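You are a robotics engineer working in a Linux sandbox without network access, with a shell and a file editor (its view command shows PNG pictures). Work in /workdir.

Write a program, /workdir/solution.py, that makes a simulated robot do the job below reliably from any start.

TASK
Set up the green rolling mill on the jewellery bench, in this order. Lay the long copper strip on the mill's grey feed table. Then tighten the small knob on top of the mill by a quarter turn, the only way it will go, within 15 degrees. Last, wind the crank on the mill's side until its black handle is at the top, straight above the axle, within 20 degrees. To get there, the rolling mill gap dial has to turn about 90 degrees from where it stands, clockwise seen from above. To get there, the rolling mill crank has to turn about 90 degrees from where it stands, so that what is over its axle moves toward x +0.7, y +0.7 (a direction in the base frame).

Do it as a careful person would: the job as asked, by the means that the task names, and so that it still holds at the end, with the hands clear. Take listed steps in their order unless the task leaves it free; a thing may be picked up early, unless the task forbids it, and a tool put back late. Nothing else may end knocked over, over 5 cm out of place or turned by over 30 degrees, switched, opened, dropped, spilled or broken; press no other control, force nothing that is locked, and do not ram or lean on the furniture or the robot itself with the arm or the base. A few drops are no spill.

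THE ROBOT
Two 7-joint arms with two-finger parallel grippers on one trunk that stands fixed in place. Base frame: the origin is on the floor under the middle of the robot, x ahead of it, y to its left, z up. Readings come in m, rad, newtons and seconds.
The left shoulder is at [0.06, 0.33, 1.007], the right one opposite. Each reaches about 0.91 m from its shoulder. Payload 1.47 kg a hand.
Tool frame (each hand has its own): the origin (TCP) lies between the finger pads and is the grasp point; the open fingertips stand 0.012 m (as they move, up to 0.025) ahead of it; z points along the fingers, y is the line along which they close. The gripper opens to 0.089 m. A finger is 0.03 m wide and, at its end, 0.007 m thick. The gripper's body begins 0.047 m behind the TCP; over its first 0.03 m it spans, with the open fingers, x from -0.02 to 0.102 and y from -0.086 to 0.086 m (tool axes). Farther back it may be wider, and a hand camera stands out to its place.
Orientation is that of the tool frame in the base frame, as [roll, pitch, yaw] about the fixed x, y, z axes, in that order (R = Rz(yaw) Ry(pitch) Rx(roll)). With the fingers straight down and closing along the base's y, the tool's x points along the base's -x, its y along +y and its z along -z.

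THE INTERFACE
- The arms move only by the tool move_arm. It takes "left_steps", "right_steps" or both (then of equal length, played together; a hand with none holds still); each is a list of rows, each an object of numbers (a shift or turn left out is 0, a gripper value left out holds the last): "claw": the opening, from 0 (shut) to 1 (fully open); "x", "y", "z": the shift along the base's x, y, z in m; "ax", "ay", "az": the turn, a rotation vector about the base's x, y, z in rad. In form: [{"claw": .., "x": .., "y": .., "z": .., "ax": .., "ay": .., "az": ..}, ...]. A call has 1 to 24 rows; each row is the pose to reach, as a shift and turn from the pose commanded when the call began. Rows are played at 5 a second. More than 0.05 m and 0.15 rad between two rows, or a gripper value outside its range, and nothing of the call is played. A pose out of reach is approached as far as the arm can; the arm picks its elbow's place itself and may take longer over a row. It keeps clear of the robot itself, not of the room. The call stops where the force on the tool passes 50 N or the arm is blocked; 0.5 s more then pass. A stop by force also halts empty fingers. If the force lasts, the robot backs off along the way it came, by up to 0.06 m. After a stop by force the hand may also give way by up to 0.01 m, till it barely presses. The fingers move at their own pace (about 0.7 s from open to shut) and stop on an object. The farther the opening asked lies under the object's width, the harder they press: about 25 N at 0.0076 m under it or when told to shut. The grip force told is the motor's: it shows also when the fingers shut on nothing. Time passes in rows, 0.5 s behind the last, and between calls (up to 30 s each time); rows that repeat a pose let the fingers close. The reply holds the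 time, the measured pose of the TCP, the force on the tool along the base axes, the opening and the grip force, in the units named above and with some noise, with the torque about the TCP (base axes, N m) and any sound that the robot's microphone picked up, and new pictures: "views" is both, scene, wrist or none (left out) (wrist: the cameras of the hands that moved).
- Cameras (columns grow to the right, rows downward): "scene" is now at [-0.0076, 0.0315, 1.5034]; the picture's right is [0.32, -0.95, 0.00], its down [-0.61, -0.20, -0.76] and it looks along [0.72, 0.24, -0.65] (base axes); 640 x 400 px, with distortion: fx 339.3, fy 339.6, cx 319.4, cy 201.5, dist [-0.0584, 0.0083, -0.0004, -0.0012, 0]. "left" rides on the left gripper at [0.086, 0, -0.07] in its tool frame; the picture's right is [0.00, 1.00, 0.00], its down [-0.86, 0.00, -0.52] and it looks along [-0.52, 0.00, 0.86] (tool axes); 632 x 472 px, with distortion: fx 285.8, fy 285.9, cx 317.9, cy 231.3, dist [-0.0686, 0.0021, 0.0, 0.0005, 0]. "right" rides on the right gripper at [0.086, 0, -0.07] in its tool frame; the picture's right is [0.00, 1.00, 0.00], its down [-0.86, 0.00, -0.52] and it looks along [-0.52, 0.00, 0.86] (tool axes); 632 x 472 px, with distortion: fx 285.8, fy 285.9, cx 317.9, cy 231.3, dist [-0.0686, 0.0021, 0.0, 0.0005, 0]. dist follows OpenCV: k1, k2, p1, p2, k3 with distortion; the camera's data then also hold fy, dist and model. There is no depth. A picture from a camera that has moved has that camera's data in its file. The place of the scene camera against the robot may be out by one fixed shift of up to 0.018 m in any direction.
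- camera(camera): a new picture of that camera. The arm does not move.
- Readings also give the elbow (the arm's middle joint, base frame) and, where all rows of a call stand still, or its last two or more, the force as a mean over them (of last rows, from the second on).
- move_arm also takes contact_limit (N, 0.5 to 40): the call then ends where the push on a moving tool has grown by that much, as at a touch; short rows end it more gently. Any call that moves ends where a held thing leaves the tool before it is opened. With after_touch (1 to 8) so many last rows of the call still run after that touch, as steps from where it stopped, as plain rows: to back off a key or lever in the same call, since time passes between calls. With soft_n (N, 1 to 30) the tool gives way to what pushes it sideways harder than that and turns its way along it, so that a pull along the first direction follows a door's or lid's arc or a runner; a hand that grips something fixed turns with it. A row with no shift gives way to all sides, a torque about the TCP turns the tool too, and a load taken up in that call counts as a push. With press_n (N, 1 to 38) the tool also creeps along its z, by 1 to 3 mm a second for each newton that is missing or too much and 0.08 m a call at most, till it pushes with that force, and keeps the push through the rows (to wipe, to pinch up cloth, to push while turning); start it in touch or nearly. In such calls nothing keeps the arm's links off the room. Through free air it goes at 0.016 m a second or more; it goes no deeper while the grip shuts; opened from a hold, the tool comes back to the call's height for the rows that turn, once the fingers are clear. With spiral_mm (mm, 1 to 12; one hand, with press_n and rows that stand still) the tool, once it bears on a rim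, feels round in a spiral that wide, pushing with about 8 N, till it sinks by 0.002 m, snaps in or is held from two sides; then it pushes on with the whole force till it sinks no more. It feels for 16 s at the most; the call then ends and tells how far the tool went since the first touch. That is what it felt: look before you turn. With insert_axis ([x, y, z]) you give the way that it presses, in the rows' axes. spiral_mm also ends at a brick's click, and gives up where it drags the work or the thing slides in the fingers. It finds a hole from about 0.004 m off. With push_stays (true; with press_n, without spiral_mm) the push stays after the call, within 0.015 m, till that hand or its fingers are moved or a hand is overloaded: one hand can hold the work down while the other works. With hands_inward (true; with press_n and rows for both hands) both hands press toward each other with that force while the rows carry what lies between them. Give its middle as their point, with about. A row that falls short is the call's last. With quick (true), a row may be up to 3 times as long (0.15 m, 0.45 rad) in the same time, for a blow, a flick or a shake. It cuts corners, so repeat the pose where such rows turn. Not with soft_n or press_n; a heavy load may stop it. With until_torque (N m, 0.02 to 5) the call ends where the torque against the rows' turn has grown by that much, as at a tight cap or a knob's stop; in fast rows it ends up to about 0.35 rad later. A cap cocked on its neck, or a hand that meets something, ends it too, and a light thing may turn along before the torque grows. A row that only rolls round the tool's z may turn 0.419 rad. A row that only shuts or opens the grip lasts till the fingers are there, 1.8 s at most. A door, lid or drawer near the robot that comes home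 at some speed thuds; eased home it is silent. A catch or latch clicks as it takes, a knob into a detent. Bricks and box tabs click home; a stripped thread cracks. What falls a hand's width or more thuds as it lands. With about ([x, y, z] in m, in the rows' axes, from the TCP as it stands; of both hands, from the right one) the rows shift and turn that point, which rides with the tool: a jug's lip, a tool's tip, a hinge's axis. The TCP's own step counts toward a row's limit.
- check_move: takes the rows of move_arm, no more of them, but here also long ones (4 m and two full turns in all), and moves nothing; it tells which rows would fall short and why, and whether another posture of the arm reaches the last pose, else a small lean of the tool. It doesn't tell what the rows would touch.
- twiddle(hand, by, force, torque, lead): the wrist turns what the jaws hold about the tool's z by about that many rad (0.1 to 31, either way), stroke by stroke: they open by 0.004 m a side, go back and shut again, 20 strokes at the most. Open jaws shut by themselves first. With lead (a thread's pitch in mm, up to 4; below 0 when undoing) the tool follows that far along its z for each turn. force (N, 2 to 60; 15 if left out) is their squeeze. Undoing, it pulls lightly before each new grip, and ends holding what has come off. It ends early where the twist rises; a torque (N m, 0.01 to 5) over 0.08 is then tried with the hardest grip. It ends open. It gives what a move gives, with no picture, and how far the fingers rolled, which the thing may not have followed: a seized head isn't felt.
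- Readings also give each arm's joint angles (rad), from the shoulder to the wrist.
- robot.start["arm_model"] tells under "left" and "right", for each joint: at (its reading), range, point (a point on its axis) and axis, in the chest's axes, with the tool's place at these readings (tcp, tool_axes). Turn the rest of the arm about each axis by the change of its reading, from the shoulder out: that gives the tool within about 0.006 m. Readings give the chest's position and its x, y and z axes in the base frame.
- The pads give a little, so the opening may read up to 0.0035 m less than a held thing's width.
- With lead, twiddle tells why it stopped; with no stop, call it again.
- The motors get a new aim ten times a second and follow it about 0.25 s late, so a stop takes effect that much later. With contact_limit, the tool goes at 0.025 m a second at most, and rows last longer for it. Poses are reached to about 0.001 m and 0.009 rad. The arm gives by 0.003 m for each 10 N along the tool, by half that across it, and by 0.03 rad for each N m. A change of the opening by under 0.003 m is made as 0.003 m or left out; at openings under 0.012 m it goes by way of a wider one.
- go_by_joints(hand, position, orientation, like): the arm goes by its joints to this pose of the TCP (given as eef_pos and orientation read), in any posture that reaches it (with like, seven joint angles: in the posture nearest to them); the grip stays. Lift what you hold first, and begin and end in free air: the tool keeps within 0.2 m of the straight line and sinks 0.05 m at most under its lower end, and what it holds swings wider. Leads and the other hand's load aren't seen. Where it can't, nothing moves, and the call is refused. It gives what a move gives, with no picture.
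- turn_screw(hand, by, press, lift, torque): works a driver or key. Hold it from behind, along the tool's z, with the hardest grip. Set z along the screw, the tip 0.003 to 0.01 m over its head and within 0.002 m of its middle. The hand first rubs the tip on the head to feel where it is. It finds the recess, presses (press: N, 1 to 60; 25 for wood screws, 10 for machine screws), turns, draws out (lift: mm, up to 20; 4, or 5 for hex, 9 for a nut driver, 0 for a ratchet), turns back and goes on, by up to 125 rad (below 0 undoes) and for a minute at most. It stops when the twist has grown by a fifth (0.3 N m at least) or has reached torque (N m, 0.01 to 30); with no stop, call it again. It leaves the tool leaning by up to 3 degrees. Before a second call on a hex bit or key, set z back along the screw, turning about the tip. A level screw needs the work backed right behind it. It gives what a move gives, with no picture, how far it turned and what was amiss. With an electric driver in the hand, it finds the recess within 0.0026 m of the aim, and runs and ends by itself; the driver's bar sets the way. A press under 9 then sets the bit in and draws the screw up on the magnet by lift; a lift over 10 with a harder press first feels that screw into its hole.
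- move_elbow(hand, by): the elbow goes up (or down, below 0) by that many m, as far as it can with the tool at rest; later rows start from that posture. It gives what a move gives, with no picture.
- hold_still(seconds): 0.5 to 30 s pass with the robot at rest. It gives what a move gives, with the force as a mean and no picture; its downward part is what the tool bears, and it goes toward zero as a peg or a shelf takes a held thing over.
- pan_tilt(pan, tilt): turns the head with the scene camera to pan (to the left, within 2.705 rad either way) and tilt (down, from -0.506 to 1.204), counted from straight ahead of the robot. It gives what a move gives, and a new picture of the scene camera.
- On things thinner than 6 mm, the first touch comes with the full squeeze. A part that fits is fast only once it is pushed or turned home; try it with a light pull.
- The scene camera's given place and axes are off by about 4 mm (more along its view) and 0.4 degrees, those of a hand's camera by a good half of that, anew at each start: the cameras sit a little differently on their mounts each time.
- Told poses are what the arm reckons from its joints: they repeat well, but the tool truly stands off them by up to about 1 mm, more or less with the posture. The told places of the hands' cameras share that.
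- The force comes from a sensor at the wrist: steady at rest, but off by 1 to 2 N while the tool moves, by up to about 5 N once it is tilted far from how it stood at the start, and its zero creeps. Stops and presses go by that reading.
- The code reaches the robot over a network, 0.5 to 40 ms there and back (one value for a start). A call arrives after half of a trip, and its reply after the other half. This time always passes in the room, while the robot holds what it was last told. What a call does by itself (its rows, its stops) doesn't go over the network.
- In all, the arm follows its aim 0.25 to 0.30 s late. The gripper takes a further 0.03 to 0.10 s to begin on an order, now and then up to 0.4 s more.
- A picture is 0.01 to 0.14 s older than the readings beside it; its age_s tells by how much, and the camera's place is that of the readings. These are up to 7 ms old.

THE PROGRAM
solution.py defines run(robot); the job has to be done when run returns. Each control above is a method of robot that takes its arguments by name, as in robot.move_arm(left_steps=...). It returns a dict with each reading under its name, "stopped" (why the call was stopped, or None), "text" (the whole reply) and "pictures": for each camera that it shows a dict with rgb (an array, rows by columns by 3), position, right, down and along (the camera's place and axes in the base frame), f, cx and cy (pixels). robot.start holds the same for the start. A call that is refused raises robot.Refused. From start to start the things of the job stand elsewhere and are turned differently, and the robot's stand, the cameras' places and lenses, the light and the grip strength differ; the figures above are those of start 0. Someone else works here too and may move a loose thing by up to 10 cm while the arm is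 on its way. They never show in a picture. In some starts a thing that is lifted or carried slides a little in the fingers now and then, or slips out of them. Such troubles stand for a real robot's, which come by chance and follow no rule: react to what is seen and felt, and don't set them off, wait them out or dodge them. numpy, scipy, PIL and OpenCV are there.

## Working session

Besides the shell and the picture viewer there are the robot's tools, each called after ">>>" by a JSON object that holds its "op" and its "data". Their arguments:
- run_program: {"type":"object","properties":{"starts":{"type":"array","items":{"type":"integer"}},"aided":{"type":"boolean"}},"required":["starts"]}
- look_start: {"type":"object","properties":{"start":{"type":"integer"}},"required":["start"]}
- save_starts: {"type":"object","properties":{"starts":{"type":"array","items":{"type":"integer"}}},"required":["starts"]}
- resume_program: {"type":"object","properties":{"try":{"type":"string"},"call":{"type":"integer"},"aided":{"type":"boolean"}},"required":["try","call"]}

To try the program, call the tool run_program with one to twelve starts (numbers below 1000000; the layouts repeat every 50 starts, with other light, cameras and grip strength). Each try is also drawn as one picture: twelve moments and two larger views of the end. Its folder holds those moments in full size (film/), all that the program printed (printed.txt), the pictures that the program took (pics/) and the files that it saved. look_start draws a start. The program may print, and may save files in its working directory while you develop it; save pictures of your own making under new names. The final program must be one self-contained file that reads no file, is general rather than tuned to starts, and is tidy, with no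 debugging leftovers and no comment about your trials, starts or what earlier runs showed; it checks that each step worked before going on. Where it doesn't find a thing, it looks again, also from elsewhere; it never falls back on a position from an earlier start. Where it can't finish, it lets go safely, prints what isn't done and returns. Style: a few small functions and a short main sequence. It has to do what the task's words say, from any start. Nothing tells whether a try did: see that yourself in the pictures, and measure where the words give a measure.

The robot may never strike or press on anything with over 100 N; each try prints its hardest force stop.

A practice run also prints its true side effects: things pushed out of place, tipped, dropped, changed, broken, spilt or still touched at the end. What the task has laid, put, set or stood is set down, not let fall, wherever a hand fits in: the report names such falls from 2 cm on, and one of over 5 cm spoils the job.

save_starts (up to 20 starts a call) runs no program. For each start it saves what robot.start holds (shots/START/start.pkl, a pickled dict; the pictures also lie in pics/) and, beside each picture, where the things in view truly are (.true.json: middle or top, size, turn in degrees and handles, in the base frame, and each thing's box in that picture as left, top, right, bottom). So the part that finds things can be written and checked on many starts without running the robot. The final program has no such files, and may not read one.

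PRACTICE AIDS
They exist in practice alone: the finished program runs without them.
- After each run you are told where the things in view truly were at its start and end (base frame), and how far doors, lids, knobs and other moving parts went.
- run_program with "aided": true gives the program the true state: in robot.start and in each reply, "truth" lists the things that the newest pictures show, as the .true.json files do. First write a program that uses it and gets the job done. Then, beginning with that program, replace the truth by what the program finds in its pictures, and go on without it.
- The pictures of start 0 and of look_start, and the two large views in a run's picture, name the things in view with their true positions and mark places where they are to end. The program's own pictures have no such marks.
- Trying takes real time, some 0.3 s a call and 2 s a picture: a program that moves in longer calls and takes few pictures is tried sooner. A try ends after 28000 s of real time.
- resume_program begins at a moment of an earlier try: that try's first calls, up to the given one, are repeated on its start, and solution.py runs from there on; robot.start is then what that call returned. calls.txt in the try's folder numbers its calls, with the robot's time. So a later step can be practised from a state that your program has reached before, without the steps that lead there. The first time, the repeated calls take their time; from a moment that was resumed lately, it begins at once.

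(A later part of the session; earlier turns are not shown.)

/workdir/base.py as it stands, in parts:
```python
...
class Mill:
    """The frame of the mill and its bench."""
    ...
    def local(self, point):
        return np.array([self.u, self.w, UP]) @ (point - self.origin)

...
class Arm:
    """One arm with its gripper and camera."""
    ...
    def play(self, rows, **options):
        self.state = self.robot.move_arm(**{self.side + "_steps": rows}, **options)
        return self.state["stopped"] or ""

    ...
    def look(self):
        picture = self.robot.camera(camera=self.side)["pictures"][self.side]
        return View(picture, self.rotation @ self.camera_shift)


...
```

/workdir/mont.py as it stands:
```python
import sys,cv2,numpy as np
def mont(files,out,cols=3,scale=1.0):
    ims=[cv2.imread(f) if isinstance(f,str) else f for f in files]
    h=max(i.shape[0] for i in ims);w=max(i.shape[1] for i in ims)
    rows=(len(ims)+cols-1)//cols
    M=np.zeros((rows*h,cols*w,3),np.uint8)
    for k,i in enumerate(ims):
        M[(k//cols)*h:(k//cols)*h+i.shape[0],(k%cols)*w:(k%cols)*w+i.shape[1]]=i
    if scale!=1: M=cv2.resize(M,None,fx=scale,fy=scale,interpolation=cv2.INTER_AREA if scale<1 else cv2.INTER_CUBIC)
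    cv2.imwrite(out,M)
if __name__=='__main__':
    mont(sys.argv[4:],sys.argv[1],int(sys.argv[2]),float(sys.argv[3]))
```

View /workdir/runs/016_start2/film.png

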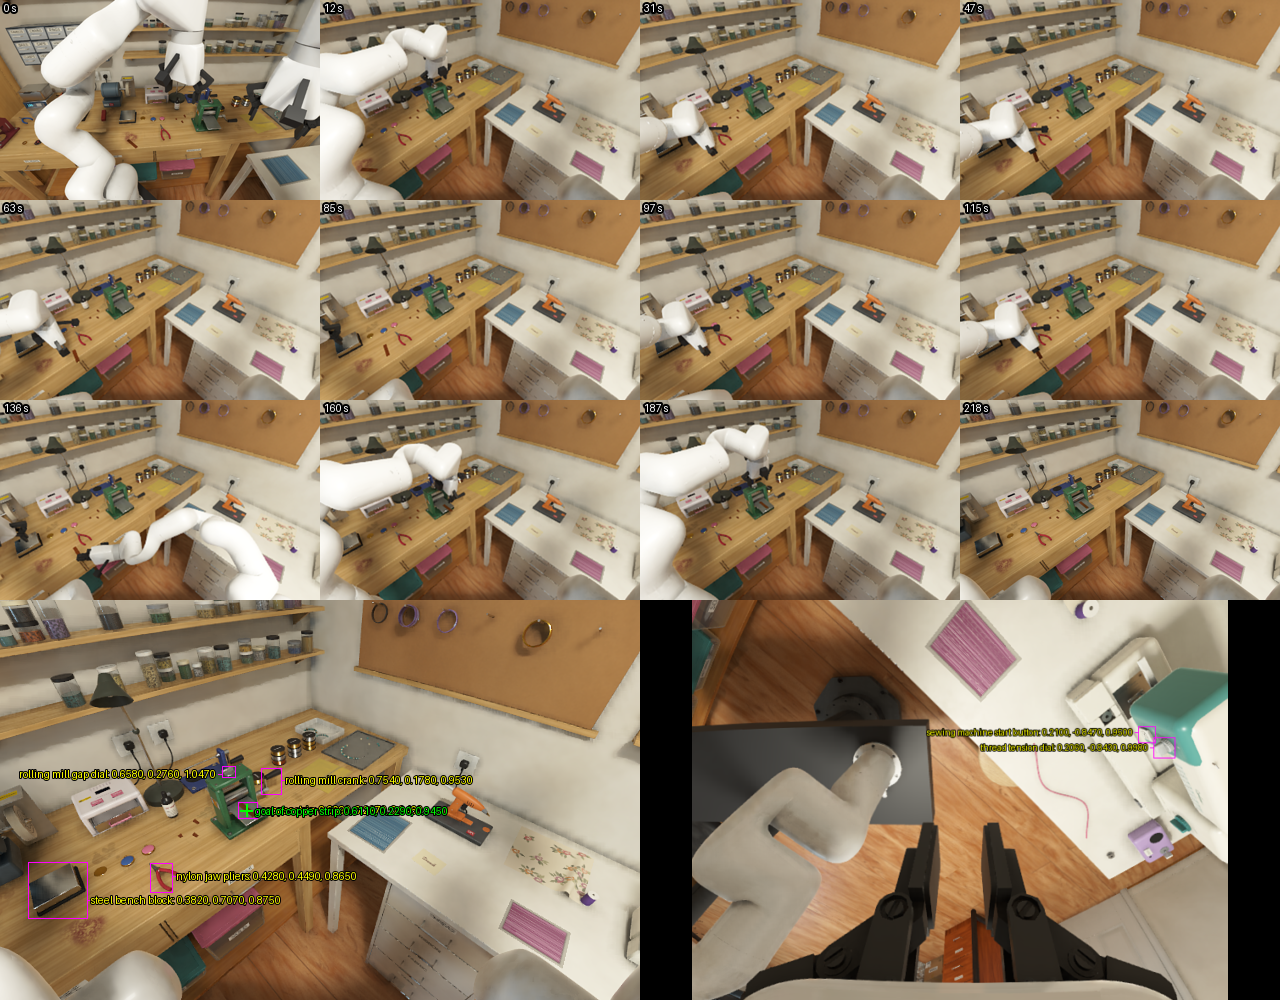

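>>> {"op": "run_program", "data": {"starts": [11,13,15,16,17,18,19,20,21,22,23,24], "aided": true}}

```text
start 11: the program ran to its end; ended at 174 s after 139 calls; force stops 0; side effects: none; picture: runs/017_start11/film.png
truly, at the start (base frame, m): copper strip middle [0.279, 0.638, 0.861], turned -95.0 degrees; rolling mill feed table top [0.646, 0.264, 0.945], turned -45.0 degrees; rolling mill gap dial middle [0.693, 0.311, 1.047], turned to 0.0 degrees (shut 0.0, open 210.0); rolling mill crank middle [0.768, 0.192, 0.922], turned to 90.0 degrees (shut 0.0, open 360.0)
truly, at the end (base frame, m): copper strip middle [0.646, 0.261, 0.946], turned -43.0 degrees; rolling mill feed table top [0.646, 0.264, 0.945], turned -45.0 degrees; rolling mill gap dial middle [0.693, 0.311, 1.047], turned to 89.6 degrees (shut 0.0, open 210.0); rolling mill crank middle [0.789, 0.213, 0.953], turned to 177.5 degrees (shut 0.0, open 360.0); thread tension dial middle [0.241, -0.807, 0.998], turned to 90.0 degrees (shut 0.0, open 180.0); sewing machine start button middle [0.246, -0.811, 0.95], slid to -0.0 (shut 0.0, open 0.002)
truly, parts that move: rolling mill gap dial turns from 0 (shut) to 210 (open) degrees: 0 at the start, 0 to 89.6 on the way, 89.6 at the end; rolling mill crank turns from 0 (shut) to 360 (open) degrees: 90 at the start, 89.9 to 177.5 on the way, 177.5 at the end; upper roller bearings slides from 0 (shut) to 1 (open) mm: -0.2 at the start, -0.2 to -0.2 on the way, -0.2 at the end; upper mill roller turns from 0 (shut) to 360 (open) degrees: 30 at the start, 30 to 59.2 on the way, 59.2 at the end; lower mill roller turns from 0 (shut) to 360 (open) degrees: -30 at the start, -59.2 to -30 on the way, -59.2 at the end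; nylon jaw pliers jaw turns from 0 (shut) to 24 (open) degrees: 0 at the start, 0 to 0 on the way, 0 at the end; bangle drawer slides from 0 (shut) to 332 (open) mm: 0 at the start, 0 to 0 on the way, 0 at the end; work lamp switch slides from 0 (shut) to 2 (open) mm: -0 at the start, -0 to -0 on the way, -0 at the end
DONE

start 13: the program ran to its end; ended at 160 s after 129 calls; force stops 0; side effects: none; picture: runs/017_start13/film.png
truly, at the start (base frame, m): copper strip middle [0.301, 0.499, 0.861], turned -164.0 degrees; rolling mill feed table top [0.611, 0.229, 0.945], turned -45.0 degrees; rolling mill gap dial middle [0.658, 0.276, 1.047], turned to 0.0 degrees (shut 0.0, open 210.0); rolling mill crank middle [0.733, 0.157, 0.922], turned to 90.0 degrees (shut 0.0, open 360.0)
truly, at the end (base frame, m): copper strip middle [0.61, 0.228, 0.946], turned 134.0 degrees; rolling mill feed table top [0.611, 0.229, 0.945], turned -45.0 degrees; rolling mill gap dial middle [0.658, 0.276, 1.047], turned to 90.2 degrees (shut 0.0, open 210.0); rolling mill crank middle [0.754, 0.178, 0.953], turned to 178.0 degrees (shut 0.0, open 360.0); thread tension dial middle [0.206, -0.842, 0.998], turned to 90.0 degrees (shut 0.0, open 180.0); sewing machine start button middle [0.21, -0.847, 0.95], slid to -0.0 (shut 0.0, open 0.002); steel bench block middle [0.382, 0.707, 0.875], turned -45.0 degrees; nylon jaw pliers middle [0.427, 0.449, 0.865], turned 57.0 degrees
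truly, parts that move: rolling mill gap dial turns from 0 (shut) to 210 (open) degrees: 0 at the start, 0 to 90.2 on the way, 90.2 at the end; rolling mill crank turns from 0 (shut) to 360 (open) degrees: 90 at the start, 89.9 to 178 on the way, 178 at the end; upper roller bearings slides from 0 (shut) to 1 (open) mm: -0.2 at the start, -0.2 to 0.1 on the way, 0.1 at the end; upper mill roller turns from 0 (shut) to 360 (open) degrees: 30 at the start, 30 to 59.3 on the way, 59.3 at the end; lower mill roller turns from 0 (shut) to 360 (open) degrees: -30 at the start, -59.3 to -30 on the way, -59.3 at the end; nylon jaw pliers jaw turns from 0 (shut) to 24 (open) degrees: 0 at the start, 0 to 0 on the way, 0 at the end; bangle drawer slides from 0 (shut) to 332 (open) mm: 0 at the start, 0 to 0 on the way, 0 at the end; work lamp switch slides from 0 (shut) to 2 (open) mm: -0 at the start, -0 to -0 on the way, -0 at the end
DONE

start 15: the program ran to its end; ended at 160 s after 129 calls; force stops 0; side effects: none; picture: runs/017_start15/film.png
truly, at the start (base frame, m): copper strip middle [0.286, 0.571, 0.861], turned -178.0 degrees; rolling mill feed table top [0.646, 0.264, 0.945], turned -45.0 degrees; rolling mill gap dial middle [0.693, 0.311, 1.047], turned to 0.0 degrees (shut 0.0, open 210.0); rolling mill crank middle [0.768, 0.192, 0.922], turned to 90.0 degrees (shut 0.0, open 360.0)
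truly, at the end (base frame, m): copper strip middle [0.645, 0.261, 0.946], turned 137.0 degrees; rolling mill feed table top [0.646, 0.264, 0.945], turned -45.0 degrees; rolling mill gap dial middle [0.693, 0.311, 1.047], turned to 90.2 degrees (shut 0.0, open 210.0); rolling mill crank middle [0.789, 0.213, 0.953], turned to 178.5 degrees (shut 0.0, open 360.0); thread tension dial middle [0.241, -0.807, 0.998], turned to 90.0 degrees (shut 0.0, open 180.0); sewing machine start button middle [0.246, -0.811, 0.95], slid to -0.0 (shut 0.0, open 0.002)
truly, parts that move: rolling mill gap dial turns from 0 (shut) to 210 (open) degrees: 0 at the start, 0 to 90.2 on the way, 90.2 at the end; rolling mill crank turns from 0 (shut) to 360 (open) degrees: 90 at the start, 90 to 178.5 on the way, 178.5 at the end; upper roller bearings slides from 0 (shut) to 1 (open) mm: -0.2 at the start, -0.2 to 0.1 on the way, 0.1 at the end; upper mill roller turns from 0 (shut) to 360 (open) degrees: 30 at the start, 30 to 59.5 on the way, 59.5 at the end; lower mill roller turns from 0 (shut) to 360 (open) degrees: -30 at the start, -59.5 to -30 on the way, -59.5 at the end; nylon jaw pliers jaw turns from 0 (shut) to 24 (open) degrees: 0 at the start, 0 to 0 on the way, 0 at the end; bangle drawer slides from 0 (shut) to 332 (open) mm: 0 at the start, 0 to 0 on the way, 0 at the end; work lamp switch slides from 0 (shut) to 2 (open) mm: -0 at the start, -0 to -0 on the way, -0 at the end
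DONE

start 16: the program ran to its end; ended at 29 s after 20 calls; force stops 1, the hardest at 50 N; side effects: copper strip is still touched; picture: runs/017_start16/film.png
truly, at the start (base frame, m): copper strip middle [0.297, 0.529, 0.861], turned 33.0 degrees; rolling mill feed table top [0.611, 0.229, 0.945], turned -45.0 degrees; rolling mill gap dial middle [0.658, 0.276, 1.047], turned to 0.0 degrees (shut 0.0, open 210.0); rolling mill crank middle [0.733, 0.157, 0.922], turned to 90.0 degrees (shut 0.0, open 360.0)
truly, at the end (base frame, m): copper strip middle [0.297, 0.529, 0.861], turned 33.0 degrees; rolling mill feed table top [0.611, 0.229, 0.945], turned -45.0 degrees; rolling mill gap dial middle [0.658, 0.276, 1.047], turned to 0.0 degrees (shut 0.0, open 210.0); rolling mill crank middle [0.733, 0.157, 0.922], turned to 90.0 degrees (shut 0.0, open 360.0); nylon jaw pliers middle [0.428, 0.449, 0.865], turned 57.0 degrees; nylon jaw pliers jaw middle [0.441, 0.425, 0.865], turned to 0.0 degrees (shut 0.0, open 24.0); brass blank middle [0.446, 0.629, 0.861], turned 45.0 degrees; resin pendant middle [0.481, 0.566, 0.863], turned -45.0 degrees; steel bench block middle [0.382, 0.707, 0.875], turned -45.0 degrees; resin pendant middle [0.523, 0.523, 0.863], turned -45.0 degrees; wire drawer middle [0.289, 0.713, 0.736], slid to 0.0 (shut 0.0, open 0.332); copper offcut middle [0.587, 0.403, 0.861], turned 54.0 degrees; rouge bar middle [0.283, 0.848, 0.872], turned 55.0 degrees; chasing hammer middle [0.127, 0.802, 0.873], turned 133.0 degrees; copper offcut middle [0.647, 0.421, 0.861], turned 51.0 degrees; buffing motor switch middle [0.38, 0.889, 0.89], slid to -0.0 (shut 0.0, open 0.002)
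truly, parts that move: rolling mill gap dial turns from 0 (shut) to 210 (open) degrees: 0 at the start, 0 to 0 on the way, 0 at the end; rolling mill crank turns from 0 (shut) to 360 (open) degrees: 90 at the start, 90 to 90 on the way, 90 at the end; upper roller bearings slides from 0 (shut) to 1 (open) mm: -0.2 at the start, -0.2 to -0.2 on the way, -0.2 at the end; upper mill roller turns from 0 (shut) to 360 (open) degrees: 30 at the start, 30 to 30 on the way, 30 at the end; lower mill roller turns from 0 (shut) to 360 (open) degrees: -30 at the start, -30 to -30 on the way, -30 at the end; nylon jaw pliers jaw turns from 0 (shut) to 24 (open) degrees: 0 at the start, 0 to 0 on the way, 0 at the end; bangle drawer slides from 0 (shut) to 332 (open) mm: 0 at the start, 0 to 0 on the way, 0 at the end; work lamp switch slides from 0 (shut) to 2 (open) mm: -0 at the start, -0 to -0 on the way, -0 at the end
Traceback (most recent call last):
  File "solution.py", line 588, in run
    lay_strip(left, right, near, mill)
    ~~~~~~~~~^^^^^^^^^^^^^^^^^^^^^^^^^
  File "solution.py", line 503, in lay_strip
    if pick_up(left, right, mill, *slide_to_edge(left, mill)):
                                   ~~~~~~~~~~~~~^^^^^^^^^^^^
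  File "solution.py", line 404, in slide_to_edge
    drag(arm, mill.at(u, w, STRIP_THICKNESS), mill.downward(heading), SPREAD,
    ~~~~^^^^^^^^^^^^^^^^^^^^^^^^^^^^^^^^^^^^^^^^^^^^^^^^^^^^^^^^^^^^^^^^^^^^^
  File "solution.py", line 366, in drag
    if not arm.move(start - 0.008 * UP, contact_limit=2):
           ~~~~~~~~^^^^^^^^^^^^^^^^^^^^^^^^^^^^^^^^^^^^^
  File "solution.py", line 131, in move
    raise Failure(stopped)
<run_path>.Failure: stopped in row 1 (left hand): the force on the tool passed its limit at 50 N (the readings are from after the stop); the commanded pose is now the measured one
Not done: stopped in row 1 (left hand): the force on the tool passed its limit at 50 N (the readings are from after the stop); the commanded pose is now the measured one

start 17: the program ran to its end; ended at 188 s after 147 calls; force stops 0; side effects: none; picture: runs/017_start17/film.png
truly, at the start (base frame, m): copper strip middle [0.605, 0.113, 0.861], turned -85.0 degrees; rolling mill feed table top [0.544, -0.32, 0.945], turned -90.0 degrees; rolling mill gap dial middle [0.61, -0.32, 1.047], turned to 0.0 degrees (shut 0.0, open 210.0); rolling mill crank middle [0.579, -0.457, 0.922], turned to 90.0 degrees (shut 0.0, open 360.0)
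truly, at the end (base frame, m): copper strip middle [0.542, -0.318, 0.946], turned -91.0 degrees; rolling mill feed table top [0.544, -0.32, 0.945], turned -90.0 degrees; rolling mill gap dial middle [0.61, -0.32, 1.047], turned to 90.3 degrees (shut 0.0, open 210.0); rolling mill crank middle [0.609, -0.457, 0.953], turned to 178.8 degrees (shut 0.0, open 360.0)
truly, parts that move: rolling mill gap dial turns from 0 (shut) to 210 (open) degrees: 0 at the start, 0 to 90.3 on the way, 90.3 at the end; rolling mill crank turns from 0 (shut) to 360 (open) degrees: 90 at the start, 89.9 to 178.8 on the way, 178.8 at the end; upper roller bearings slides from 0 (shut) to 1 (open) mm: -0.2 at the start, -0.2 to 0.1 on the way, 0.1 at the end; upper mill roller turns from 0 (shut) to 360 (open) degrees: 30 at the start, 30 to 59.6 on the way, 59.6 at the end; lower mill roller turns from 0 (shut) to 360 (open) degrees: -30 at the start, -59.6 to -30 on the way, -59.6 at the end; nylon jaw pliers jaw turns from 0 (shut) to 24 (open) degrees: 0 at the start, 0 to 0 on the way, 0 at the end; bangle drawer slides from 0 (shut) to 332 (open) mm: 0 at the start, 0 to 0 on the way, 0 at the end; coil winder crank turns from 0 (shut) to 360 (open) degrees: -0 at the start, -0 to -0 on the way, -0 at the end
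DONE

start 18: the program ran to its end; ended at 167 s after 129 calls; force stops 0; side effects: none; picture: runs/017_start18/film.png
truly, at the start (base frame, m): copper strip middle [0.414, 0.542, 0.861], turned -139.0 degrees; rolling mill feed table top [0.646, 0.194, 0.945], turned -45.0 degrees; rolling mill gap dial middle [0.693, 0.24, 1.047], turned to 0.0 degrees (shut 0.0, open 210.0); rolling mill crank middle [0.768, 0.121, 0.922], turned to 90.0 degrees (shut 0.0, open 360.0)
truly, at the end (base frame, m): copper strip middle [0.643, 0.191, 0.946], turned 129.0 degrees; rolling mill feed table top [0.646, 0.194, 0.945], turned -45.0 degrees; rolling mill gap dial middle [0.693, 0.24, 1.047], turned to 90.4 degrees (shut 0.0, open 210.0); rolling mill crank middle [0.79, 0.143, 0.953], turned to 179.0 degrees (shut 0.0, open 360.0); thread tension dial middle [0.241, -0.878, 0.998], turned to 90.0 degrees (shut 0.0, open 180.0); steel bench block middle [0.417, 0.672, 0.875], turned -45.0 degrees; sewing machine start button middle [0.246, -0.882, 0.95], slid to -0.0 (shut 0.0, open 0.002)
truly, parts that move: rolling mill gap dial turns from 0 (shut) to 210 (open) degrees: 0 at the start, 0 to 90.4 on the way, 90.4 at the end; rolling mill crank turns from 0 (shut) to 360 (open) degrees: 90 at the start, 89.9 to 179 on the way, 179 at the end; upper roller bearings slides from 0 (shut) to 1 (open) mm: -0.2 at the start, -0.2 to 0.1 on the way, 0.1 at the end; upper mill roller turns from 0 (shut) to 360 (open) degrees: 30 at the start, 30 to 59.7 on the way, 59.7 at the end; lower mill roller turns from 0 (shut) to 360 (open) degrees: -30 at the start, -59.7 to -30 on the way, -59.7 at the end; nylon jaw pliers jaw turns from 0 (shut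) to 24 (open) degrees: 0 at the start, 0 to 0 on the way, 0 at the end; bangle drawer slides from 0 (shut) to 332 (open) mm: 0 at the start, 0 to 0 on the way, 0 at the end; work lamp switch slides from 0 (shut) to 2 (open) mm: -0 at the start, -0 to -0 on the way, -0 at the end
DONE

start 19: the program ran to its end; ended at 163 s after 129 calls; force stops 0; side effects: none; picture: runs/017_start19/film.png
truly, at the start (base frame, m): copper strip middle [0.291, 0.571, 0.861], turned -29.0 degrees; rolling mill feed table top [0.576, 0.194, 0.945], turned -45.0 degrees; rolling mill gap dial middle [0.622, 0.24, 1.047], turned to 0.0 degrees (shut 0.0, open 210.0); rolling mill crank middle [0.698, 0.121, 0.922], turned to 90.0 degrees (shut 0.0, open 360.0)
truly, at the end (base frame, m): copper strip middle [0.573, 0.19, 0.946], turned -49.0 degrees; rolling mill feed table top [0.576, 0.194, 0.945], turned -45.0 degrees; rolling mill gap dial middle [0.622, 0.24, 1.047], turned to 90.7 degrees (shut 0.0, open 210.0); rolling mill crank middle [0.719, 0.143, 0.953], turned to 178.5 degrees (shut 0.0, open 360.0); steel bench block middle [0.347, 0.672, 0.875], turned -45.0 degrees; thread tension dial middle [0.171, -0.878, 0.998], turned to 90.0 degrees (shut 0.0, open 180.0); brass blank middle [0.41, 0.594, 0.861], turned 45.0 degrees; nylon jaw pliers middle [0.392, 0.413, 0.865], turned 57.0 degrees; resin pendant middle [0.446, 0.53, 0.863], turned -45.0 degrees
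truly, parts that move: rolling mill gap dial turns from 0 (shut) to 210 (open) degrees: 0 at the start, 0 to 90.7 on the way, 90.7 at the end; rolling mill crank turns from 0 (shut) to 360 (open) degrees: 90 at the start, 90 to 178.5 on the way, 178.5 at the end; upper roller bearings slides from 0 (shut) to 1 (open) mm: -0.2 at the start, -0.2 to -0.2 on the way, -0.2 at the end; upper mill roller turns from 0 (shut) to 360 (open) degrees: 30 at the start, 30 to 59.5 on the way, 59.5 at the end; lower mill roller turns from 0 (shut) to 360 (open) degrees: -30 at the start, -59.5 to -30 on the way, -59.5 at the end; nylon jaw pliers jaw turns from 0 (shut) to 24 (open) degrees: 0 at the start, 0 to 0 on the way, 0 at the end; bangle drawer slides from 0 (shut) to 332 (open) mm: 0 at the start, 0 to 0 on the way, 0 at the end; work lamp switch slides from 0 (shut) to 2 (open) mm: -0 at the start, -0 to -0 on the way, -0 at the end
DONE

start 20: the program ran to its end; ended at 165 s after 129 calls; force stops 0; side effects: none; picture: runs/017_start20/film.png
truly, at the start (base frame, m): copper strip middle [0.187, 0.535, 0.861], turned -82.0 degrees; rolling mill feed table top [0.576, 0.194, 0.945], turned -45.0 degrees; rolling mill gap dial middle [0.622, 0.24, 1.047], turned to 0.0 degrees (shut 0.0, open 210.0); rolling mill crank middle [0.698, 0.121, 0.922], turned to 90.0 degrees (shut 0.0, open 360.0)
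truly, at the end (base frame, m): copper strip middle [0.595, 0.205, 0.946], turned -43.0 degrees; rolling mill feed table top [0.576, 0.194, 0.945], turned -45.0 degrees; rolling mill gap dial middle [0.622, 0.24, 1.047], turned to 90.3 degrees (shut 0.0, open 210.0); rolling mill crank middle [0.719, 0.143, 0.953], turned to 179.1 degrees (shut 0.0, open 360.0); steel bench block middle [0.347, 0.672, 0.875], turned -45.0 degrees; thread tension dial middle [0.171, -0.878, 0.998], turned to 90.0 degrees (shut 0.0, open 180.0); brass blank middle [0.41, 0.594, 0.861], turned 45.0 degrees; nylon jaw pliers middle [0.392, 0.413, 0.865], turned 57.0 degrees; resin pendant middle [0.446, 0.53, 0.863], turned -45.0 degrees
truly, parts that move: rolling mill gap dial turns from 0 (shut) to 210 (open) degrees: 0 at the start, 0 to 90.3 on the way, 90.3 at the end; rolling mill crank turns from 0 (shut) to 360 (open) degrees: 90 at the start, 90 to 179.1 on the way, 179.1 at the end; upper roller bearings slides from 0 (shut) to 1 (open) mm: -0.2 at the start, -0.2 to -0.2 on the way, -0.2 at the end; upper mill roller turns from 0 (shut) to 360 (open) degrees: 30 at the start, 30 to 59.7 on the way, 59.7 at the end; lower mill roller turns from 0 (shut) to 360 (open) degrees: -30 at the start, -59.7 to -30 on the way, -59.7 at the end; nylon jaw pliers jaw turns from 0 (shut) to 24 (open) degrees: 0 at the start, 0 to 0 on the way, 0 at the end; bangle drawer slides from 0 (shut) to 332 (open) mm: 0 at the start, 0 to 0 on the way, 0 at the end; work lamp switch slides from 0 (shut) to 2 (open) mm: -0 at the start, -0 to -0 on the way, -0 at the end
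DONE

start 21: the program ran to its end; ended at 173 s after 139 calls; force stops 0; side effects: none; picture: runs/017_start21/film.png
truly, at the start (base frame, m): copper strip middle [0.26, 0.652, 0.861], turned 130.0 degrees; rolling mill feed table top [0.611, 0.229, 0.945], turned -45.0 degrees; rolling mill gap dial middle [0.658, 0.276, 1.047], turned to 0.0 degrees (shut 0.0, open 210.0); rolling mill crank middle [0.733, 0.157, 0.922], turned to 90.0 degrees (shut 0.0, open 360.0)
truly, at the end (base frame, m): copper strip middle [0.609, 0.227, 0.946], turned 140.0 degrees; rolling mill feed table top [0.611, 0.229, 0.945], turned -45.0 degrees; rolling mill gap dial middle [0.658, 0.276, 1.047], turned to 89.9 degrees (shut 0.0, open 210.0); rolling mill crank middle [0.754, 0.178, 0.953], turned to 178.5 degrees (shut 0.0, open 360.0); thread tension dial middle [0.206, -0.843, 0.998], turned to 90.0 degrees (shut 0.0, open 180.0); sewing machine start button middle [0.21, -0.847, 0.95], slid to -0.0 (shut 0.0, open 0.002); steel bench block middle [0.382, 0.707, 0.875], turned -45.0 degrees; nylon jaw pliers middle [0.428, 0.449, 0.865], turned 57.0 degrees
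truly, parts that move: rolling mill gap dial turns from 0 (shut) to 210 (open) degrees: 0 at the start, 0 to 89.9 on the way, 89.9 at the end; rolling mill crank turns from 0 (shut) to 360 (open) degrees: 90 at the start, 90 to 178.5 on the way, 178.5 at the end; upper roller bearings slides from 0 (shut) to 1 (open) mm: -0.2 at the start, -0.2 to -0.2 on the way, -0.2 at the end; upper mill roller turns from 0 (shut) to 360 (open) degrees: 30 at the start, 30 to 59.5 on the way, 59.5 at the end; lower mill roller turns from 0 (shut) to 360 (open) degrees: -30 at the start, -59.5 to -30 on the way, -59.5 at the end; nylon jaw pliers jaw turns from 0 (shut) to 24 (open) degrees: 0 at the start, 0 to 0 on the way, 0 at the end; work lamp switch slides from 0 (shut) to 2 (open) mm: -0 at the start, -0 to -0 on the way, -0 at the end; wire drawer slides from 0 (shut) to 332 (open) mm: 0 at the start, 0 to 0 on the way, 0 at the end
DONE

start 22: the program ran to its end; ended at 165 s after 129 calls; force stops 0; side effects: none; picture: runs/017_start22/film.png
truly, at the start (base frame, m): copper strip middle [0.214, 0.609, 0.861], turned 172.0 degrees; rolling mill feed table top [0.611, 0.229, 0.945], turned -45.0 degrees; rolling mill gap dial middle [0.658, 0.276, 1.047], turned to 0.0 degrees (shut 0.0, open 210.0); rolling mill crank middle [0.733, 0.157, 0.922], turned to 90.0 degrees (shut 0.0, open 360.0)
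truly, at the end (base frame, m): copper strip middle [0.609, 0.225, 0.946], turned 134.0 degrees; rolling mill feed table top [0.611, 0.229, 0.945], turned -45.0 degrees; rolling mill gap dial middle [0.658, 0.276, 1.047], turned to 89.7 degrees (shut 0.0, open 210.0); rolling mill crank middle [0.754, 0.178, 0.953], turned to 179.0 degrees (shut 0.0, open 360.0); thread tension dial middle [0.206, -0.843, 0.998], turned to 90.0 degrees (shut 0.0, open 180.0); sewing machine start button middle [0.21, -0.847, 0.95], slid to -0.0 (shut 0.0, open 0.002); steel bench block middle [0.382, 0.707, 0.875], turned -45.0 degrees; nylon jaw pliers middle [0.428, 0.449, 0.865], turned 57.0 degrees
truly, parts that move: rolling mill gap dial turns from 0 (shut) to 210 (open) degrees: 0 at the start, 0 to 89.7 on the way, 89.7 at the end; rolling mill crank turns from 0 (shut) to 360 (open) degrees: 90 at the start, 89.9 to 179 on the way, 179 at the end; upper roller bearings slides from 0 (shut) to 1 (open) mm: -0.2 at the start, -0.2 to 0.1 on the way, 0.1 at the end; upper mill roller turns from 0 (shut) to 360 (open) degrees: 30 at the start, 30 to 59.7 on the way, 59.7 at the end; lower mill roller turns from 0 (shut) to 360 (open) degrees: -30 at the start, -59.7 to -30 on the way, -59.7 at the end; nylon jaw pliers jaw turns from 0 (shut) to 24 (open) degrees: 0 at the start, 0 to 0 on the way, 0 at the end; bangle drawer slides from 0 (shut) to 332 (open) mm: 0 at the start, 0 to 0 on the way, 0 at the end; work lamp switch slides from 0 (shut) to 2 (open) mm: -0 at the start, -0 to -0 on the way, -0 at the end
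DONE

start 23: the program ran to its end; ended at 169 s after 139 calls; force stops 0; side effects: none; picture: runs/017_start23/film.png
truly, at the start (base frame, m): copper strip middle [0.224, 0.642, 0.861], turned 143.0 degrees; rolling mill feed table top [0.576, 0.194, 0.945], turned -45.0 degrees; rolling mill gap dial middle [0.622, 0.24, 1.047], turned to 0.0 degrees (shut 0.0, open 210.0); rolling mill crank middle [0.698, 0.121, 0.922], turned to 90.0 degrees (shut 0.0, open 360.0)
truly, at the end (base frame, m): copper strip middle [0.573, 0.191, 0.946], turned 137.0 degrees; rolling mill feed table top [0.576, 0.194, 0.945], turned -45.0 degrees; rolling mill gap dial middle [0.622, 0.24, 1.047], turned to 89.9 degrees (shut 0.0, open 210.0); rolling mill crank middle [0.719, 0.143, 0.953], turned to 179.3 degrees (shut 0.0, open 360.0); steel bench block middle [0.347, 0.672, 0.875], turned -45.0 degrees; thread tension dial middle [0.171, -0.878, 0.998], turned to 90.0 degrees (shut 0.0, open 180.0); brass blank middle [0.41, 0.594, 0.861], turned 45.0 degrees; nylon jaw pliers middle [0.392, 0.413, 0.865], turned 57.0 degrees; resin pendant middle [0.446, 0.53, 0.863], turned -45.0 degrees
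truly, parts that move: rolling mill gap dial turns from 0 (shut) to 210 (open) degrees: 0 at the start, 0 to 89.9 on the way, 89.9 at the end; rolling mill crank turns from 0 (shut) to 360 (open) degrees: 90 at the start, 89.9 to 179.3 on the way, 179.3 at the end; upper roller bearings slides from 0 (shut) to 1 (open) mm: -0.2 at the start, -0.2 to 0.1 on the way, 0.1 at the end; upper mill roller turns from 0 (shut) to 360 (open) degrees: 30 at the start, 30 to 59.8 on the way, 59.8 at the end; lower mill roller turns from 0 (shut) to 360 (open) degrees: -30 at the start, -59.8 to -30 on the way, -59.8 at the end; nylon jaw pliers jaw turns from 0 (shut) to 24 (open) degrees: 0 at the start, 0 to 0 on the way, 0 at the end; work lamp switch slides from 0 (shut) to 2 (open) mm: -0 at the start, -0 to -0 on the way, -0 at the end; wire drawer slides from 0 (shut) to 332 (open) mm: 0 at the start, 0 to 0 on the way, 0 at the end
DONE

start 24: the program ran to its end; ended at 155 s after 119 calls; force stops 0; side effects: none; picture: runs/017_start24/film.png
truly, at the start (base frame, m): copper strip middle [0.18, 0.527, 0.861], turned -17.0 degrees; rolling mill feed table top [0.576, 0.194, 0.945], turned -45.0 degrees; rolling mill gap dial middle [0.622, 0.24, 1.047], turned to 0.0 degrees (shut 0.0, open 210.0); rolling mill crank middle [0.698, 0.121, 0.922], turned to 90.0 degrees (shut 0.0, open 360.0)
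truly, at the end (base frame, m): copper strip middle [0.574, 0.19, 0.946], turned -51.0 degrees; rolling mill feed table top [0.576, 0.194, 0.945], turned -45.0 degrees; rolling mill gap dial middle [0.622, 0.24, 1.047], turned to 89.2 degrees (shut 0.0, open 210.0); rolling mill crank middle [0.719, 0.143, 0.953], turned to 179.4 degrees (shut 0.0, open 360.0); steel bench block middle [0.347, 0.672, 0.875], turned -45.0 degrees; thread tension dial middle [0.171, -0.878, 0.998], turned to 90.0 degrees (shut 0.0, open 180.0); brass blank middle [0.41, 0.594, 0.861], turned 45.0 degrees; nylon jaw pliers middle [0.392, 0.413, 0.865], turned 57.0 degrees; resin pendant middle [0.446, 0.53, 0.863], turned -45.0 degrees
truly, parts that move: rolling mill gap dial turns from 0 (shut) to 210 (open) degrees: 0 at the start, 0 to 89.9 on the way, 89.2 at the end; rolling mill crank turns from 0 (shut) to 360 (open) degrees: 90 at the start, 90 to 179.4 on the way, 179.4 at the end; upper roller bearings slides from 0 (shut) to 1 (open) mm: -0.2 at the start, -0.2 to 0.1 on the way, 0.1 at the end; upper mill roller turns from 0 (shut) to 360 (open) degrees: 30 at the start, 30 to 59.8 on the way, 59.8 at the end; lower mill roller turns from 0 (shut) to 360 (open) degrees: -30 at the start, -59.8 to -30 on the way, -59.8 at the end; nylon jaw pliers jaw turns from 0 (shut) to 24 (open) degrees: 0 at the start, 0 to 0 on the way, 0 at the end; bangle drawer slides from 0 (shut) to 332 (open) mm: 0 at the start, 0 to 0 on the way, 0 at the end; work lamp switch slides from 0 (shut) to 2 (open) mm: -0 at the start, -0 to -0 on the way, -0 at the end
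DONE
```

```bash
cd /workdir && cut -c1-200 runs/017_start16/log.txt; tail -8 runs/017_start16/calls.txt | cut -c1-420; echo; grep -n "watch\|grip\|held\|carry\|edge\|down\|table\|touch\|slid\|SOUND" runs/017_start20/log.txt | cut -c1-190 | tail -20; ls runs/017_start20/pics | tr '\n' ' '
```

```text
10 15.0 mill [0.6583 0.276  0.86  ] 44.98 [ 0.3 -0.9 -3.2]
13 18.8 survey (434 -76 78) sc 0.88/0.87 -0.1396 TRUE (434 -77 78) h 1 tilt 0
15 22.3 hover (434 -77 78) sc 0.90/0.90 TRUE (434 -77 78) h 1 tilt 0
17 23.6 hover (434 -77 78) sc 0.90/0.90 TRUE (434 -77 78) h 1 tilt 0
17 23.6 plan [350.  -84.6] 0.063
   STOP 29.2 stopped in row 1 (left hand): the force on the tool passed its limit at 50 N (the readings are from after the stop); the commanded pose is now the mea
13 18.8 s camera
14 22.3 s move_arm
15 22.3 s camera
16 23.6 s move_arm
17 23.6 s camera
18 27.0 s move_arm
19 27.9 s move_arm
20 29.2 s move_arm

12:32 49.1 slid left tip [325.3, -85.7, -0.9] F [-1.4, 1.7, 6.0] w 0.0532 q [-0.14, -0.55, -0.15, 2.79, -0.1, 0.9, -0.96]
16:40 56.7 touch left tip [326.7, -71.8, 1.4] F [-0.3, 0.2, 0.0] w 0.0 q [-0.14, -0.51, -0.18, 2.76, -0.12, 0.89, -0.97]
17:42 59.2 slid left tip [325.1, -111.5, 1.1] F [1.1, 1.6, 4.7] w 0.0 q [-0.12, -0.66, -0.13, 2.86, -0.1, 0.94, -0.92]
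21:50 66.4 touch left tip [323.9, -104.9, 1.3] F [-0.5, -0.2, 1.3] w 0.0 q [-0.1, -0.62, -0.15, 2.83, -0.11, 0.94, -0.92]
22:52 68.3 slid left tip [323.7, -110.8, 1.0] F [1.6, 0.7, 4.6] w 0.0 q [-0.1, -0.66, -0.14, 2.85, -0.1, 0.94, -0.9]
26:63 84.3 edge right tip [334.1, -153.8, 1.9] F [-0.4, -0.8, 0.3] w 0.0267 q [0.47, 0.95, 0.72, 1.76, 2.13, 0.79, 1.68] [ 325.5 -141.5    1.9]
27:65 85.0 watch (324 -128 4) sc 0.58/0.90 TRUE (325 -128 3) h 1 tilt 0
28:66 86.4 grip right tip [334.1, -155.8, 1.7] F [0.0, 0.0, 0.2] w 0.0013 q [0.47, 0.95, 0.72, 1.77, 2.13, 0.8, 1.67]
29:69 88.3 held (326 -100 8) sc 0.59/0.68 right tip [334.0, -128.0, 40.6] F [-0.3, 0.3, -0.1] w 0.0041 q [0.49, 0.91, 0.74, 1.68, 2.08, 0.72, 1.78] TRUE (324 -101 3) h 37 tilt 9
30:70 90.9 carry right tip [159.4, -127.1, 40.4] F [-0.1, 0.0, 0.3] w 0.0013 q [0.19, 0.82, 0.65, 1.81, 1.76, 0.93, 2.02]
31:71 92.3 carry right tip [109.1, -143.1, 97.2] F [-0.2, 0.2, -0.1] w 0.0013 q [0.06, 0.65, 0.66, 1.9, 1.7, 1.0, 2.15]
32:72 93.6 carry right tip [11.4, -141.9, 98.9] F [-0.4, 0.4, 0.1] w 0.0013 q [-0.04, 0.68, 0.57, 1.8, 1.53, 1.14, 2.27]
33:76 95.7 edge right tip [10.6, -133.4, 87.8] F [-0.6, -1.2, 0.3] w 0.0013 q [-0.02, 0.73, 0.56, 1.76, 1.52, 1.13, 2.27] [   1.9 -121.2   87.8]
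34:78 97.5 down right tip [11.7, -135.3, 85.6] F [0.0, 0.0, 0.4] w 0.0013 q [-0.02, 0.73, 0.56, 1.77, 1.52, 1.13, 2.26]
35:85 108.6 table (1 -108 4) sc 0.54/0.85 TRUE (1 -107 3) h 86 tilt 0
36:88 112.3 touch left tip [1.2, -107.8, 88.3] F [-0.3, 0.1, 1.6] w 0.0 q [0.15, 0.04, 0.36, 2.06, -0.54, 0.98, 0.01]
37:90 114.8 slid left tip [-1.3, -68.8, 88.2] F [-2.1, -1.2, 4.5] w 0.0 q [0.11, 0.09, 0.33, 2.01, -0.56, 0.96, -0.04]
38:93 117.0 table (-6 -44 2) sc 0.74/0.81 TRUE (-6 -45 2) h 86 tilt 0
40:99 124.8 dialgrip left tip [0.2, 0.1, 193.7] F [-0.2, -0.1, 2.7] w 0.0069 q [0.05, 0.19, 0.23, 1.55, -0.28, 1.28, 1.12]
46:114 144.4 crankgrip left tip [-164.6, -33.0, 50.2] F [-3.2, -0.8, 1.0] w 0.0228 q [0.17, 0.53, 0.4, 1.69, -1.29, 0.83, 0.45]
000_left.json 000_left.png 000_right.json 000_right.png 000_scene.json 000_scene.png 004_scene.json 004_scene.png 007_left.json 007_left.png 009_left.json 009_left.png 012_left.json 012_left.png 015_left.json 015_left.png 018_left.json 018_left.png 020_left.json 020_left.png 031_left.json 031_left.png 033_left.json 033_left.png 042_left.json 042_left.png 045_left.json 045_left.png 054_left.json 054_left.png 056_left.json 056_left.png 066_left.json 066_left.png 068_left.json 068_left.png 078_left.json 078_left.png 083_left.json 083_left.png 088_scene.json 088_scene.png 089_right.json 089_right.png 102_left.json 102_left.png 111_left.json 111_left.png 115_left.json 115_left.png 127_left.json 127_left.png 129_left.json 129_left.png 131_left.json 131_left.png 150_left.json 150_left.png 152_left.json 152_left.png 
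```

View /workdir/runs/017_start16/film.png

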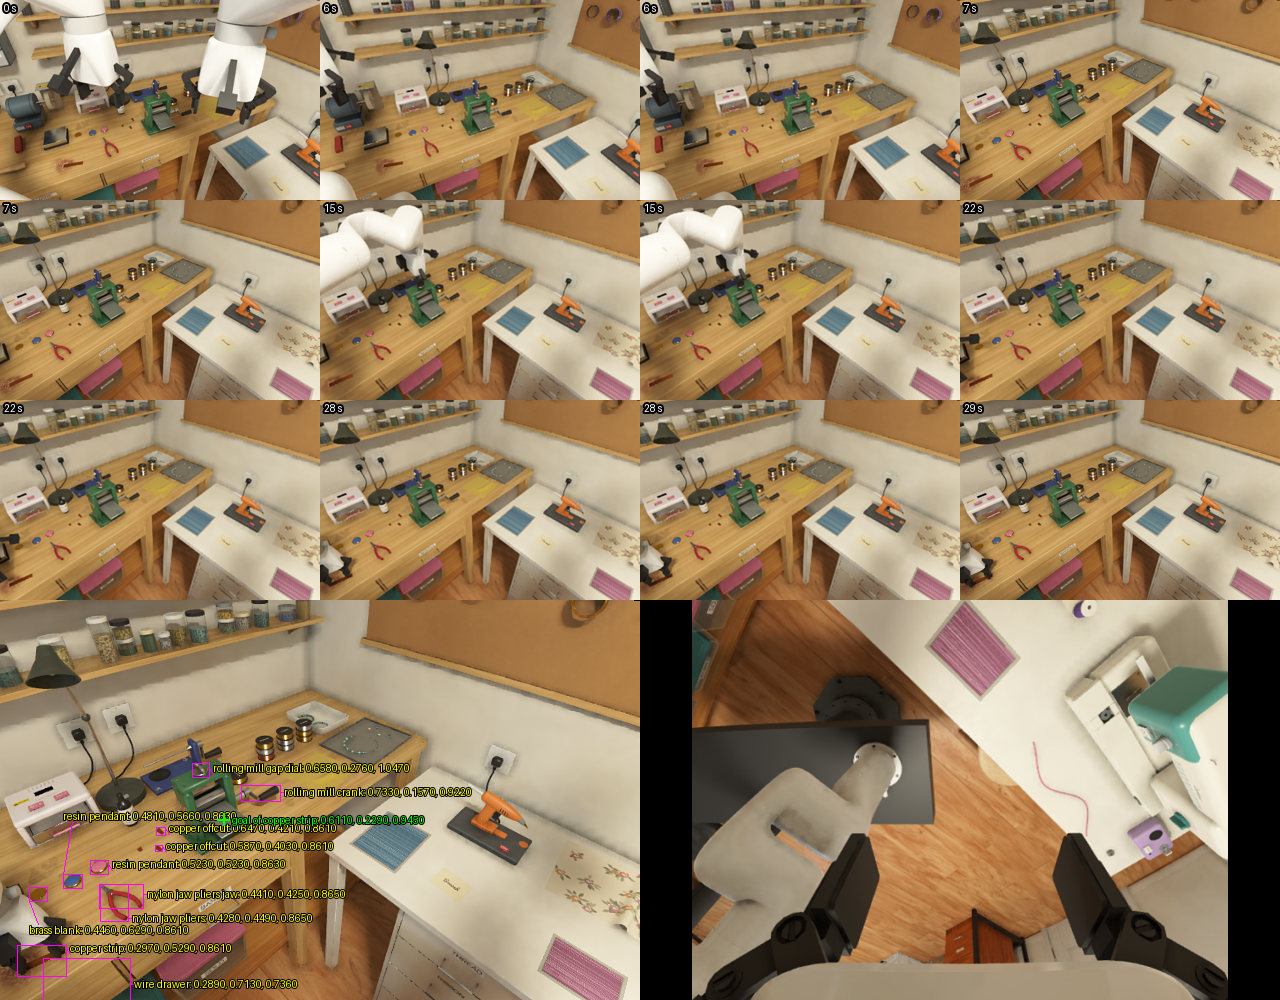

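```bash
cd /workdir && cp solution.py sol_v1.py && cat base.py > solution.py && cat >> solution.py <<'EOF'

def run(robot):
    left = Arm(robot, "left")
    mill = Mill(0.6583, 0.276, np.radians(44.98))
    def show():
        s = left.state
        print(s["time"], (mill.local(left.tip) * 1000).round(1), s["left_wrist_force"], s["left_wrist_torque"], left.opening, s["left_joint angles"], s["left_elbow"], s["stopped"])
    show()
    print(robot.start["text"][:1500])
    for i in range(8):
        left.play([{"z": -0.002}], contact_limit=2)
        show()
        if left.state["stopped"]:
            break
    left.look()
EOF
python3 mont.py v/a.png 2 1 runs/017_start20/pics/102_left.png runs/017_start20/pics/111_left.png runs/017_start20/pics/083_left.png runs/017_start20/pics/089_right.png
```

```text
(no output)
```

>>> {"op": "resume_program", "data": {"try": "017_start16", "call": 19, "aided": true}}

```text
start 16: the program ran to its end; ended at 33 s after 7 calls; force stops 0; side effects: copper strip is still touched; picture: runs/018_start16/film.png
truly, at the start (base frame, m): copper strip middle [0.297, 0.529, 0.861], turned 33.0 degrees; rolling mill feed table top [0.611, 0.229, 0.945], turned -45.0 degrees; rolling mill gap dial middle [0.658, 0.276, 1.047], turned to 0.0 degrees (shut 0.0, open 210.0); rolling mill crank middle [0.733, 0.157, 0.922], turned to 90.0 degrees (shut 0.0, open 360.0)
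truly, at the end (base frame, m): copper strip middle [0.297, 0.529, 0.861], turned 33.0 degrees; rolling mill feed table top [0.611, 0.229, 0.945], turned -45.0 degrees; rolling mill gap dial middle [0.658, 0.276, 1.047], turned to 0.0 degrees (shut 0.0, open 210.0); rolling mill crank middle [0.733, 0.157, 0.922], turned to 90.0 degrees (shut 0.0, open 360.0); nylon jaw pliers middle [0.428, 0.449, 0.865], turned 57.0 degrees; nylon jaw pliers jaw middle [0.441, 0.425, 0.865], turned to 0.0 degrees (shut 0.0, open 24.0); brass blank middle [0.446, 0.629, 0.861], turned 45.0 degrees; resin pendant middle [0.481, 0.566, 0.863], turned -45.0 degrees; resin pendant middle [0.523, 0.523, 0.863], turned -45.0 degrees; wire drawer middle [0.289, 0.713, 0.736], slid to 0.0 (shut 0.0, open 0.332); copper offcut middle [0.587, 0.403, 0.861], turned 54.0 degrees; copper offcut middle [0.647, 0.421, 0.861], turned 51.0 degrees; resin bottle middle [0.679, 0.509, 0.91], turned -45.0 degrees; bangle drawer middle [0.621, 0.381, 0.736], slid to 0.0 (shut 0.0, open 0.332); thread tension dial middle [0.206, -0.843, 0.998], turned to 90.0 degrees (shut 0.0, open 180.0); resin lamp short cure button middle [0.644, 0.714, 0.947], slid to -0.0 (shut 0.0, open 0.002)
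truly, parts that move: rolling mill gap dial turns from 0 (shut) to 210 (open) degrees: 0 at the start, 0 to 0 on the way, 0 at the end; rolling mill crank turns from 0 (shut) to 360 (open) degrees: 90 at the start, 90 to 90 on the way, 90 at the end; upper roller bearings slides from 0 (shut) to 1 (open) mm: -0.2 at the start, -0.2 to -0.2 on the way, -0.2 at the end; upper mill roller turns from 0 (shut) to 360 (open) degrees: 30 at the start, 30 to 30 on the way, 30 at the end; lower mill roller turns from 0 (shut) to 360 (open) degrees: -30 at the start, -30 to -30 on the way, -30 at the end; nylon jaw pliers jaw turns from 0 (shut) to 24 (open) degrees: 0 at the start, 0 to 0 on the way, 0 at the end; bangle drawer slides from 0 (shut) to 332 (open) mm: 0 at the start, 0 to 0 on the way, 0 at the end; work lamp switch slides from 0 (shut) to 2 (open) mm: -0 at the start, -0 to -0 on the way, -0 at the end
27.9 [433.9 -76.7   9.2] [0.3, 0.1, 0.1] [-0.01, 0.04, 0.01] 0.0529 [-0.684, -0.463, -0.014, 2.704, -0.007, 0.897, -0.12] [-0.0052, 0.278, 1.2929] None
time: 27.9
left_eef_pos: [0.2973, 0.5287, 0.8937]
left_orientation: [-3.142, -0.002, 0.569]
left_wrist_force: [0.3, 0.1, 0.1]
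left_wrist_torque: [-0.01, 0.04, 0.01]
left_gripper_width: 0.0529
left_gripper_force: 0.0
left_joint angles: [-0.684, -0.463, -0.014, 2.704, -0.007, 0.897, -0.12]
left_elbow: [-0.0052, 0.278, 1.2929]
right_eef_pos: [0.23, -0.5497, 1.2514]
right_orientation: [3.142, -0.003, -0.004]
right_wrist_force: [0.0, 0.8, 0.1]
right_wrist_torque: [-0.11, -0.01, 0.0]
right_gripper_width: 0.0888
right_gripper_force: 0.1
right_joint angles: [-0.867, -0.463, -0.028, 1.632, -0.01, 1.969, -0.894]
right_elbow: [0.0049, -0.267, 1.293]
left joints allow a turn about the tool's z of: [3.84, -4.014]
chest position: [-0.0001, 0.0001, 1.0071]
chest axes: [[1.0, 0.0, -0.0001], [0.0, 1.0, -0.0001], [0.0001, 0.0001, 1.0]]
head pan, tilt: [-0.002, 0.7]
28.6 [433.8 -76.6   7.4] [0.3, 0.0, 0.3] [0.0, 0.05, 0.01] 0.0529 [-0.684, -0.459, -0.014, 2.709, -0.009, 0.888, -0.12] [-0.0052, 0.278, 1.2929] None
29.4 [433.8 -76.4   5.5] [0.4, 0.1, 0.2] [-0.01, 0.07, 0.01] 0.0529 [-0.684, -0.456, -0.014, 2.71, -0.009, 0.881, -0.12] [-0.0039, 0.2789, 1.2929] None
30.1 [433.8 -76.6   3.1] [-0.1, -0.2, 0.1] [0.03, 0.01, 0.01] 0.0529 [-0.682, -0.45, -0.014, 2.714, -0.009, 0.874, -0.12] [-0.0029, 0.2801, 1.2939] None
30.8 [434.1 -76.7   1.7] [0.0, 0.1, 0.2] [-0.01, 0.01, 0.01] 0.0529 [-0.682, -0.449, -0.014, 2.717, -0.009, 0.869, -0.12] [-0.0021, 0.28, 1.294] None
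31.6 [433.8 -76.6  -0.7] [0.2, 0.1, 0.1] [-0.02, 0.05, 0.01] 0.0529 [-0.682, -0.442, -0.014, 2.721, -0.009, 0.86, -0.12] [-0.001, 0.2809, 1.294] None
32.5 [433.9 -76.5  -1.1] [0.1, -0.1, 0.0] [0.02, 0.03, 0.01] 0.0529 [-0.682, -0.442, -0.014, 2.721, -0.009, 0.859, -0.12] [-0.0011, 0.2821, 1.294] stopped in row 1 (left hand): the force on the tool changed by as much as was asked; the commanded pose now lies on the row's line, as far along as the tool got
```

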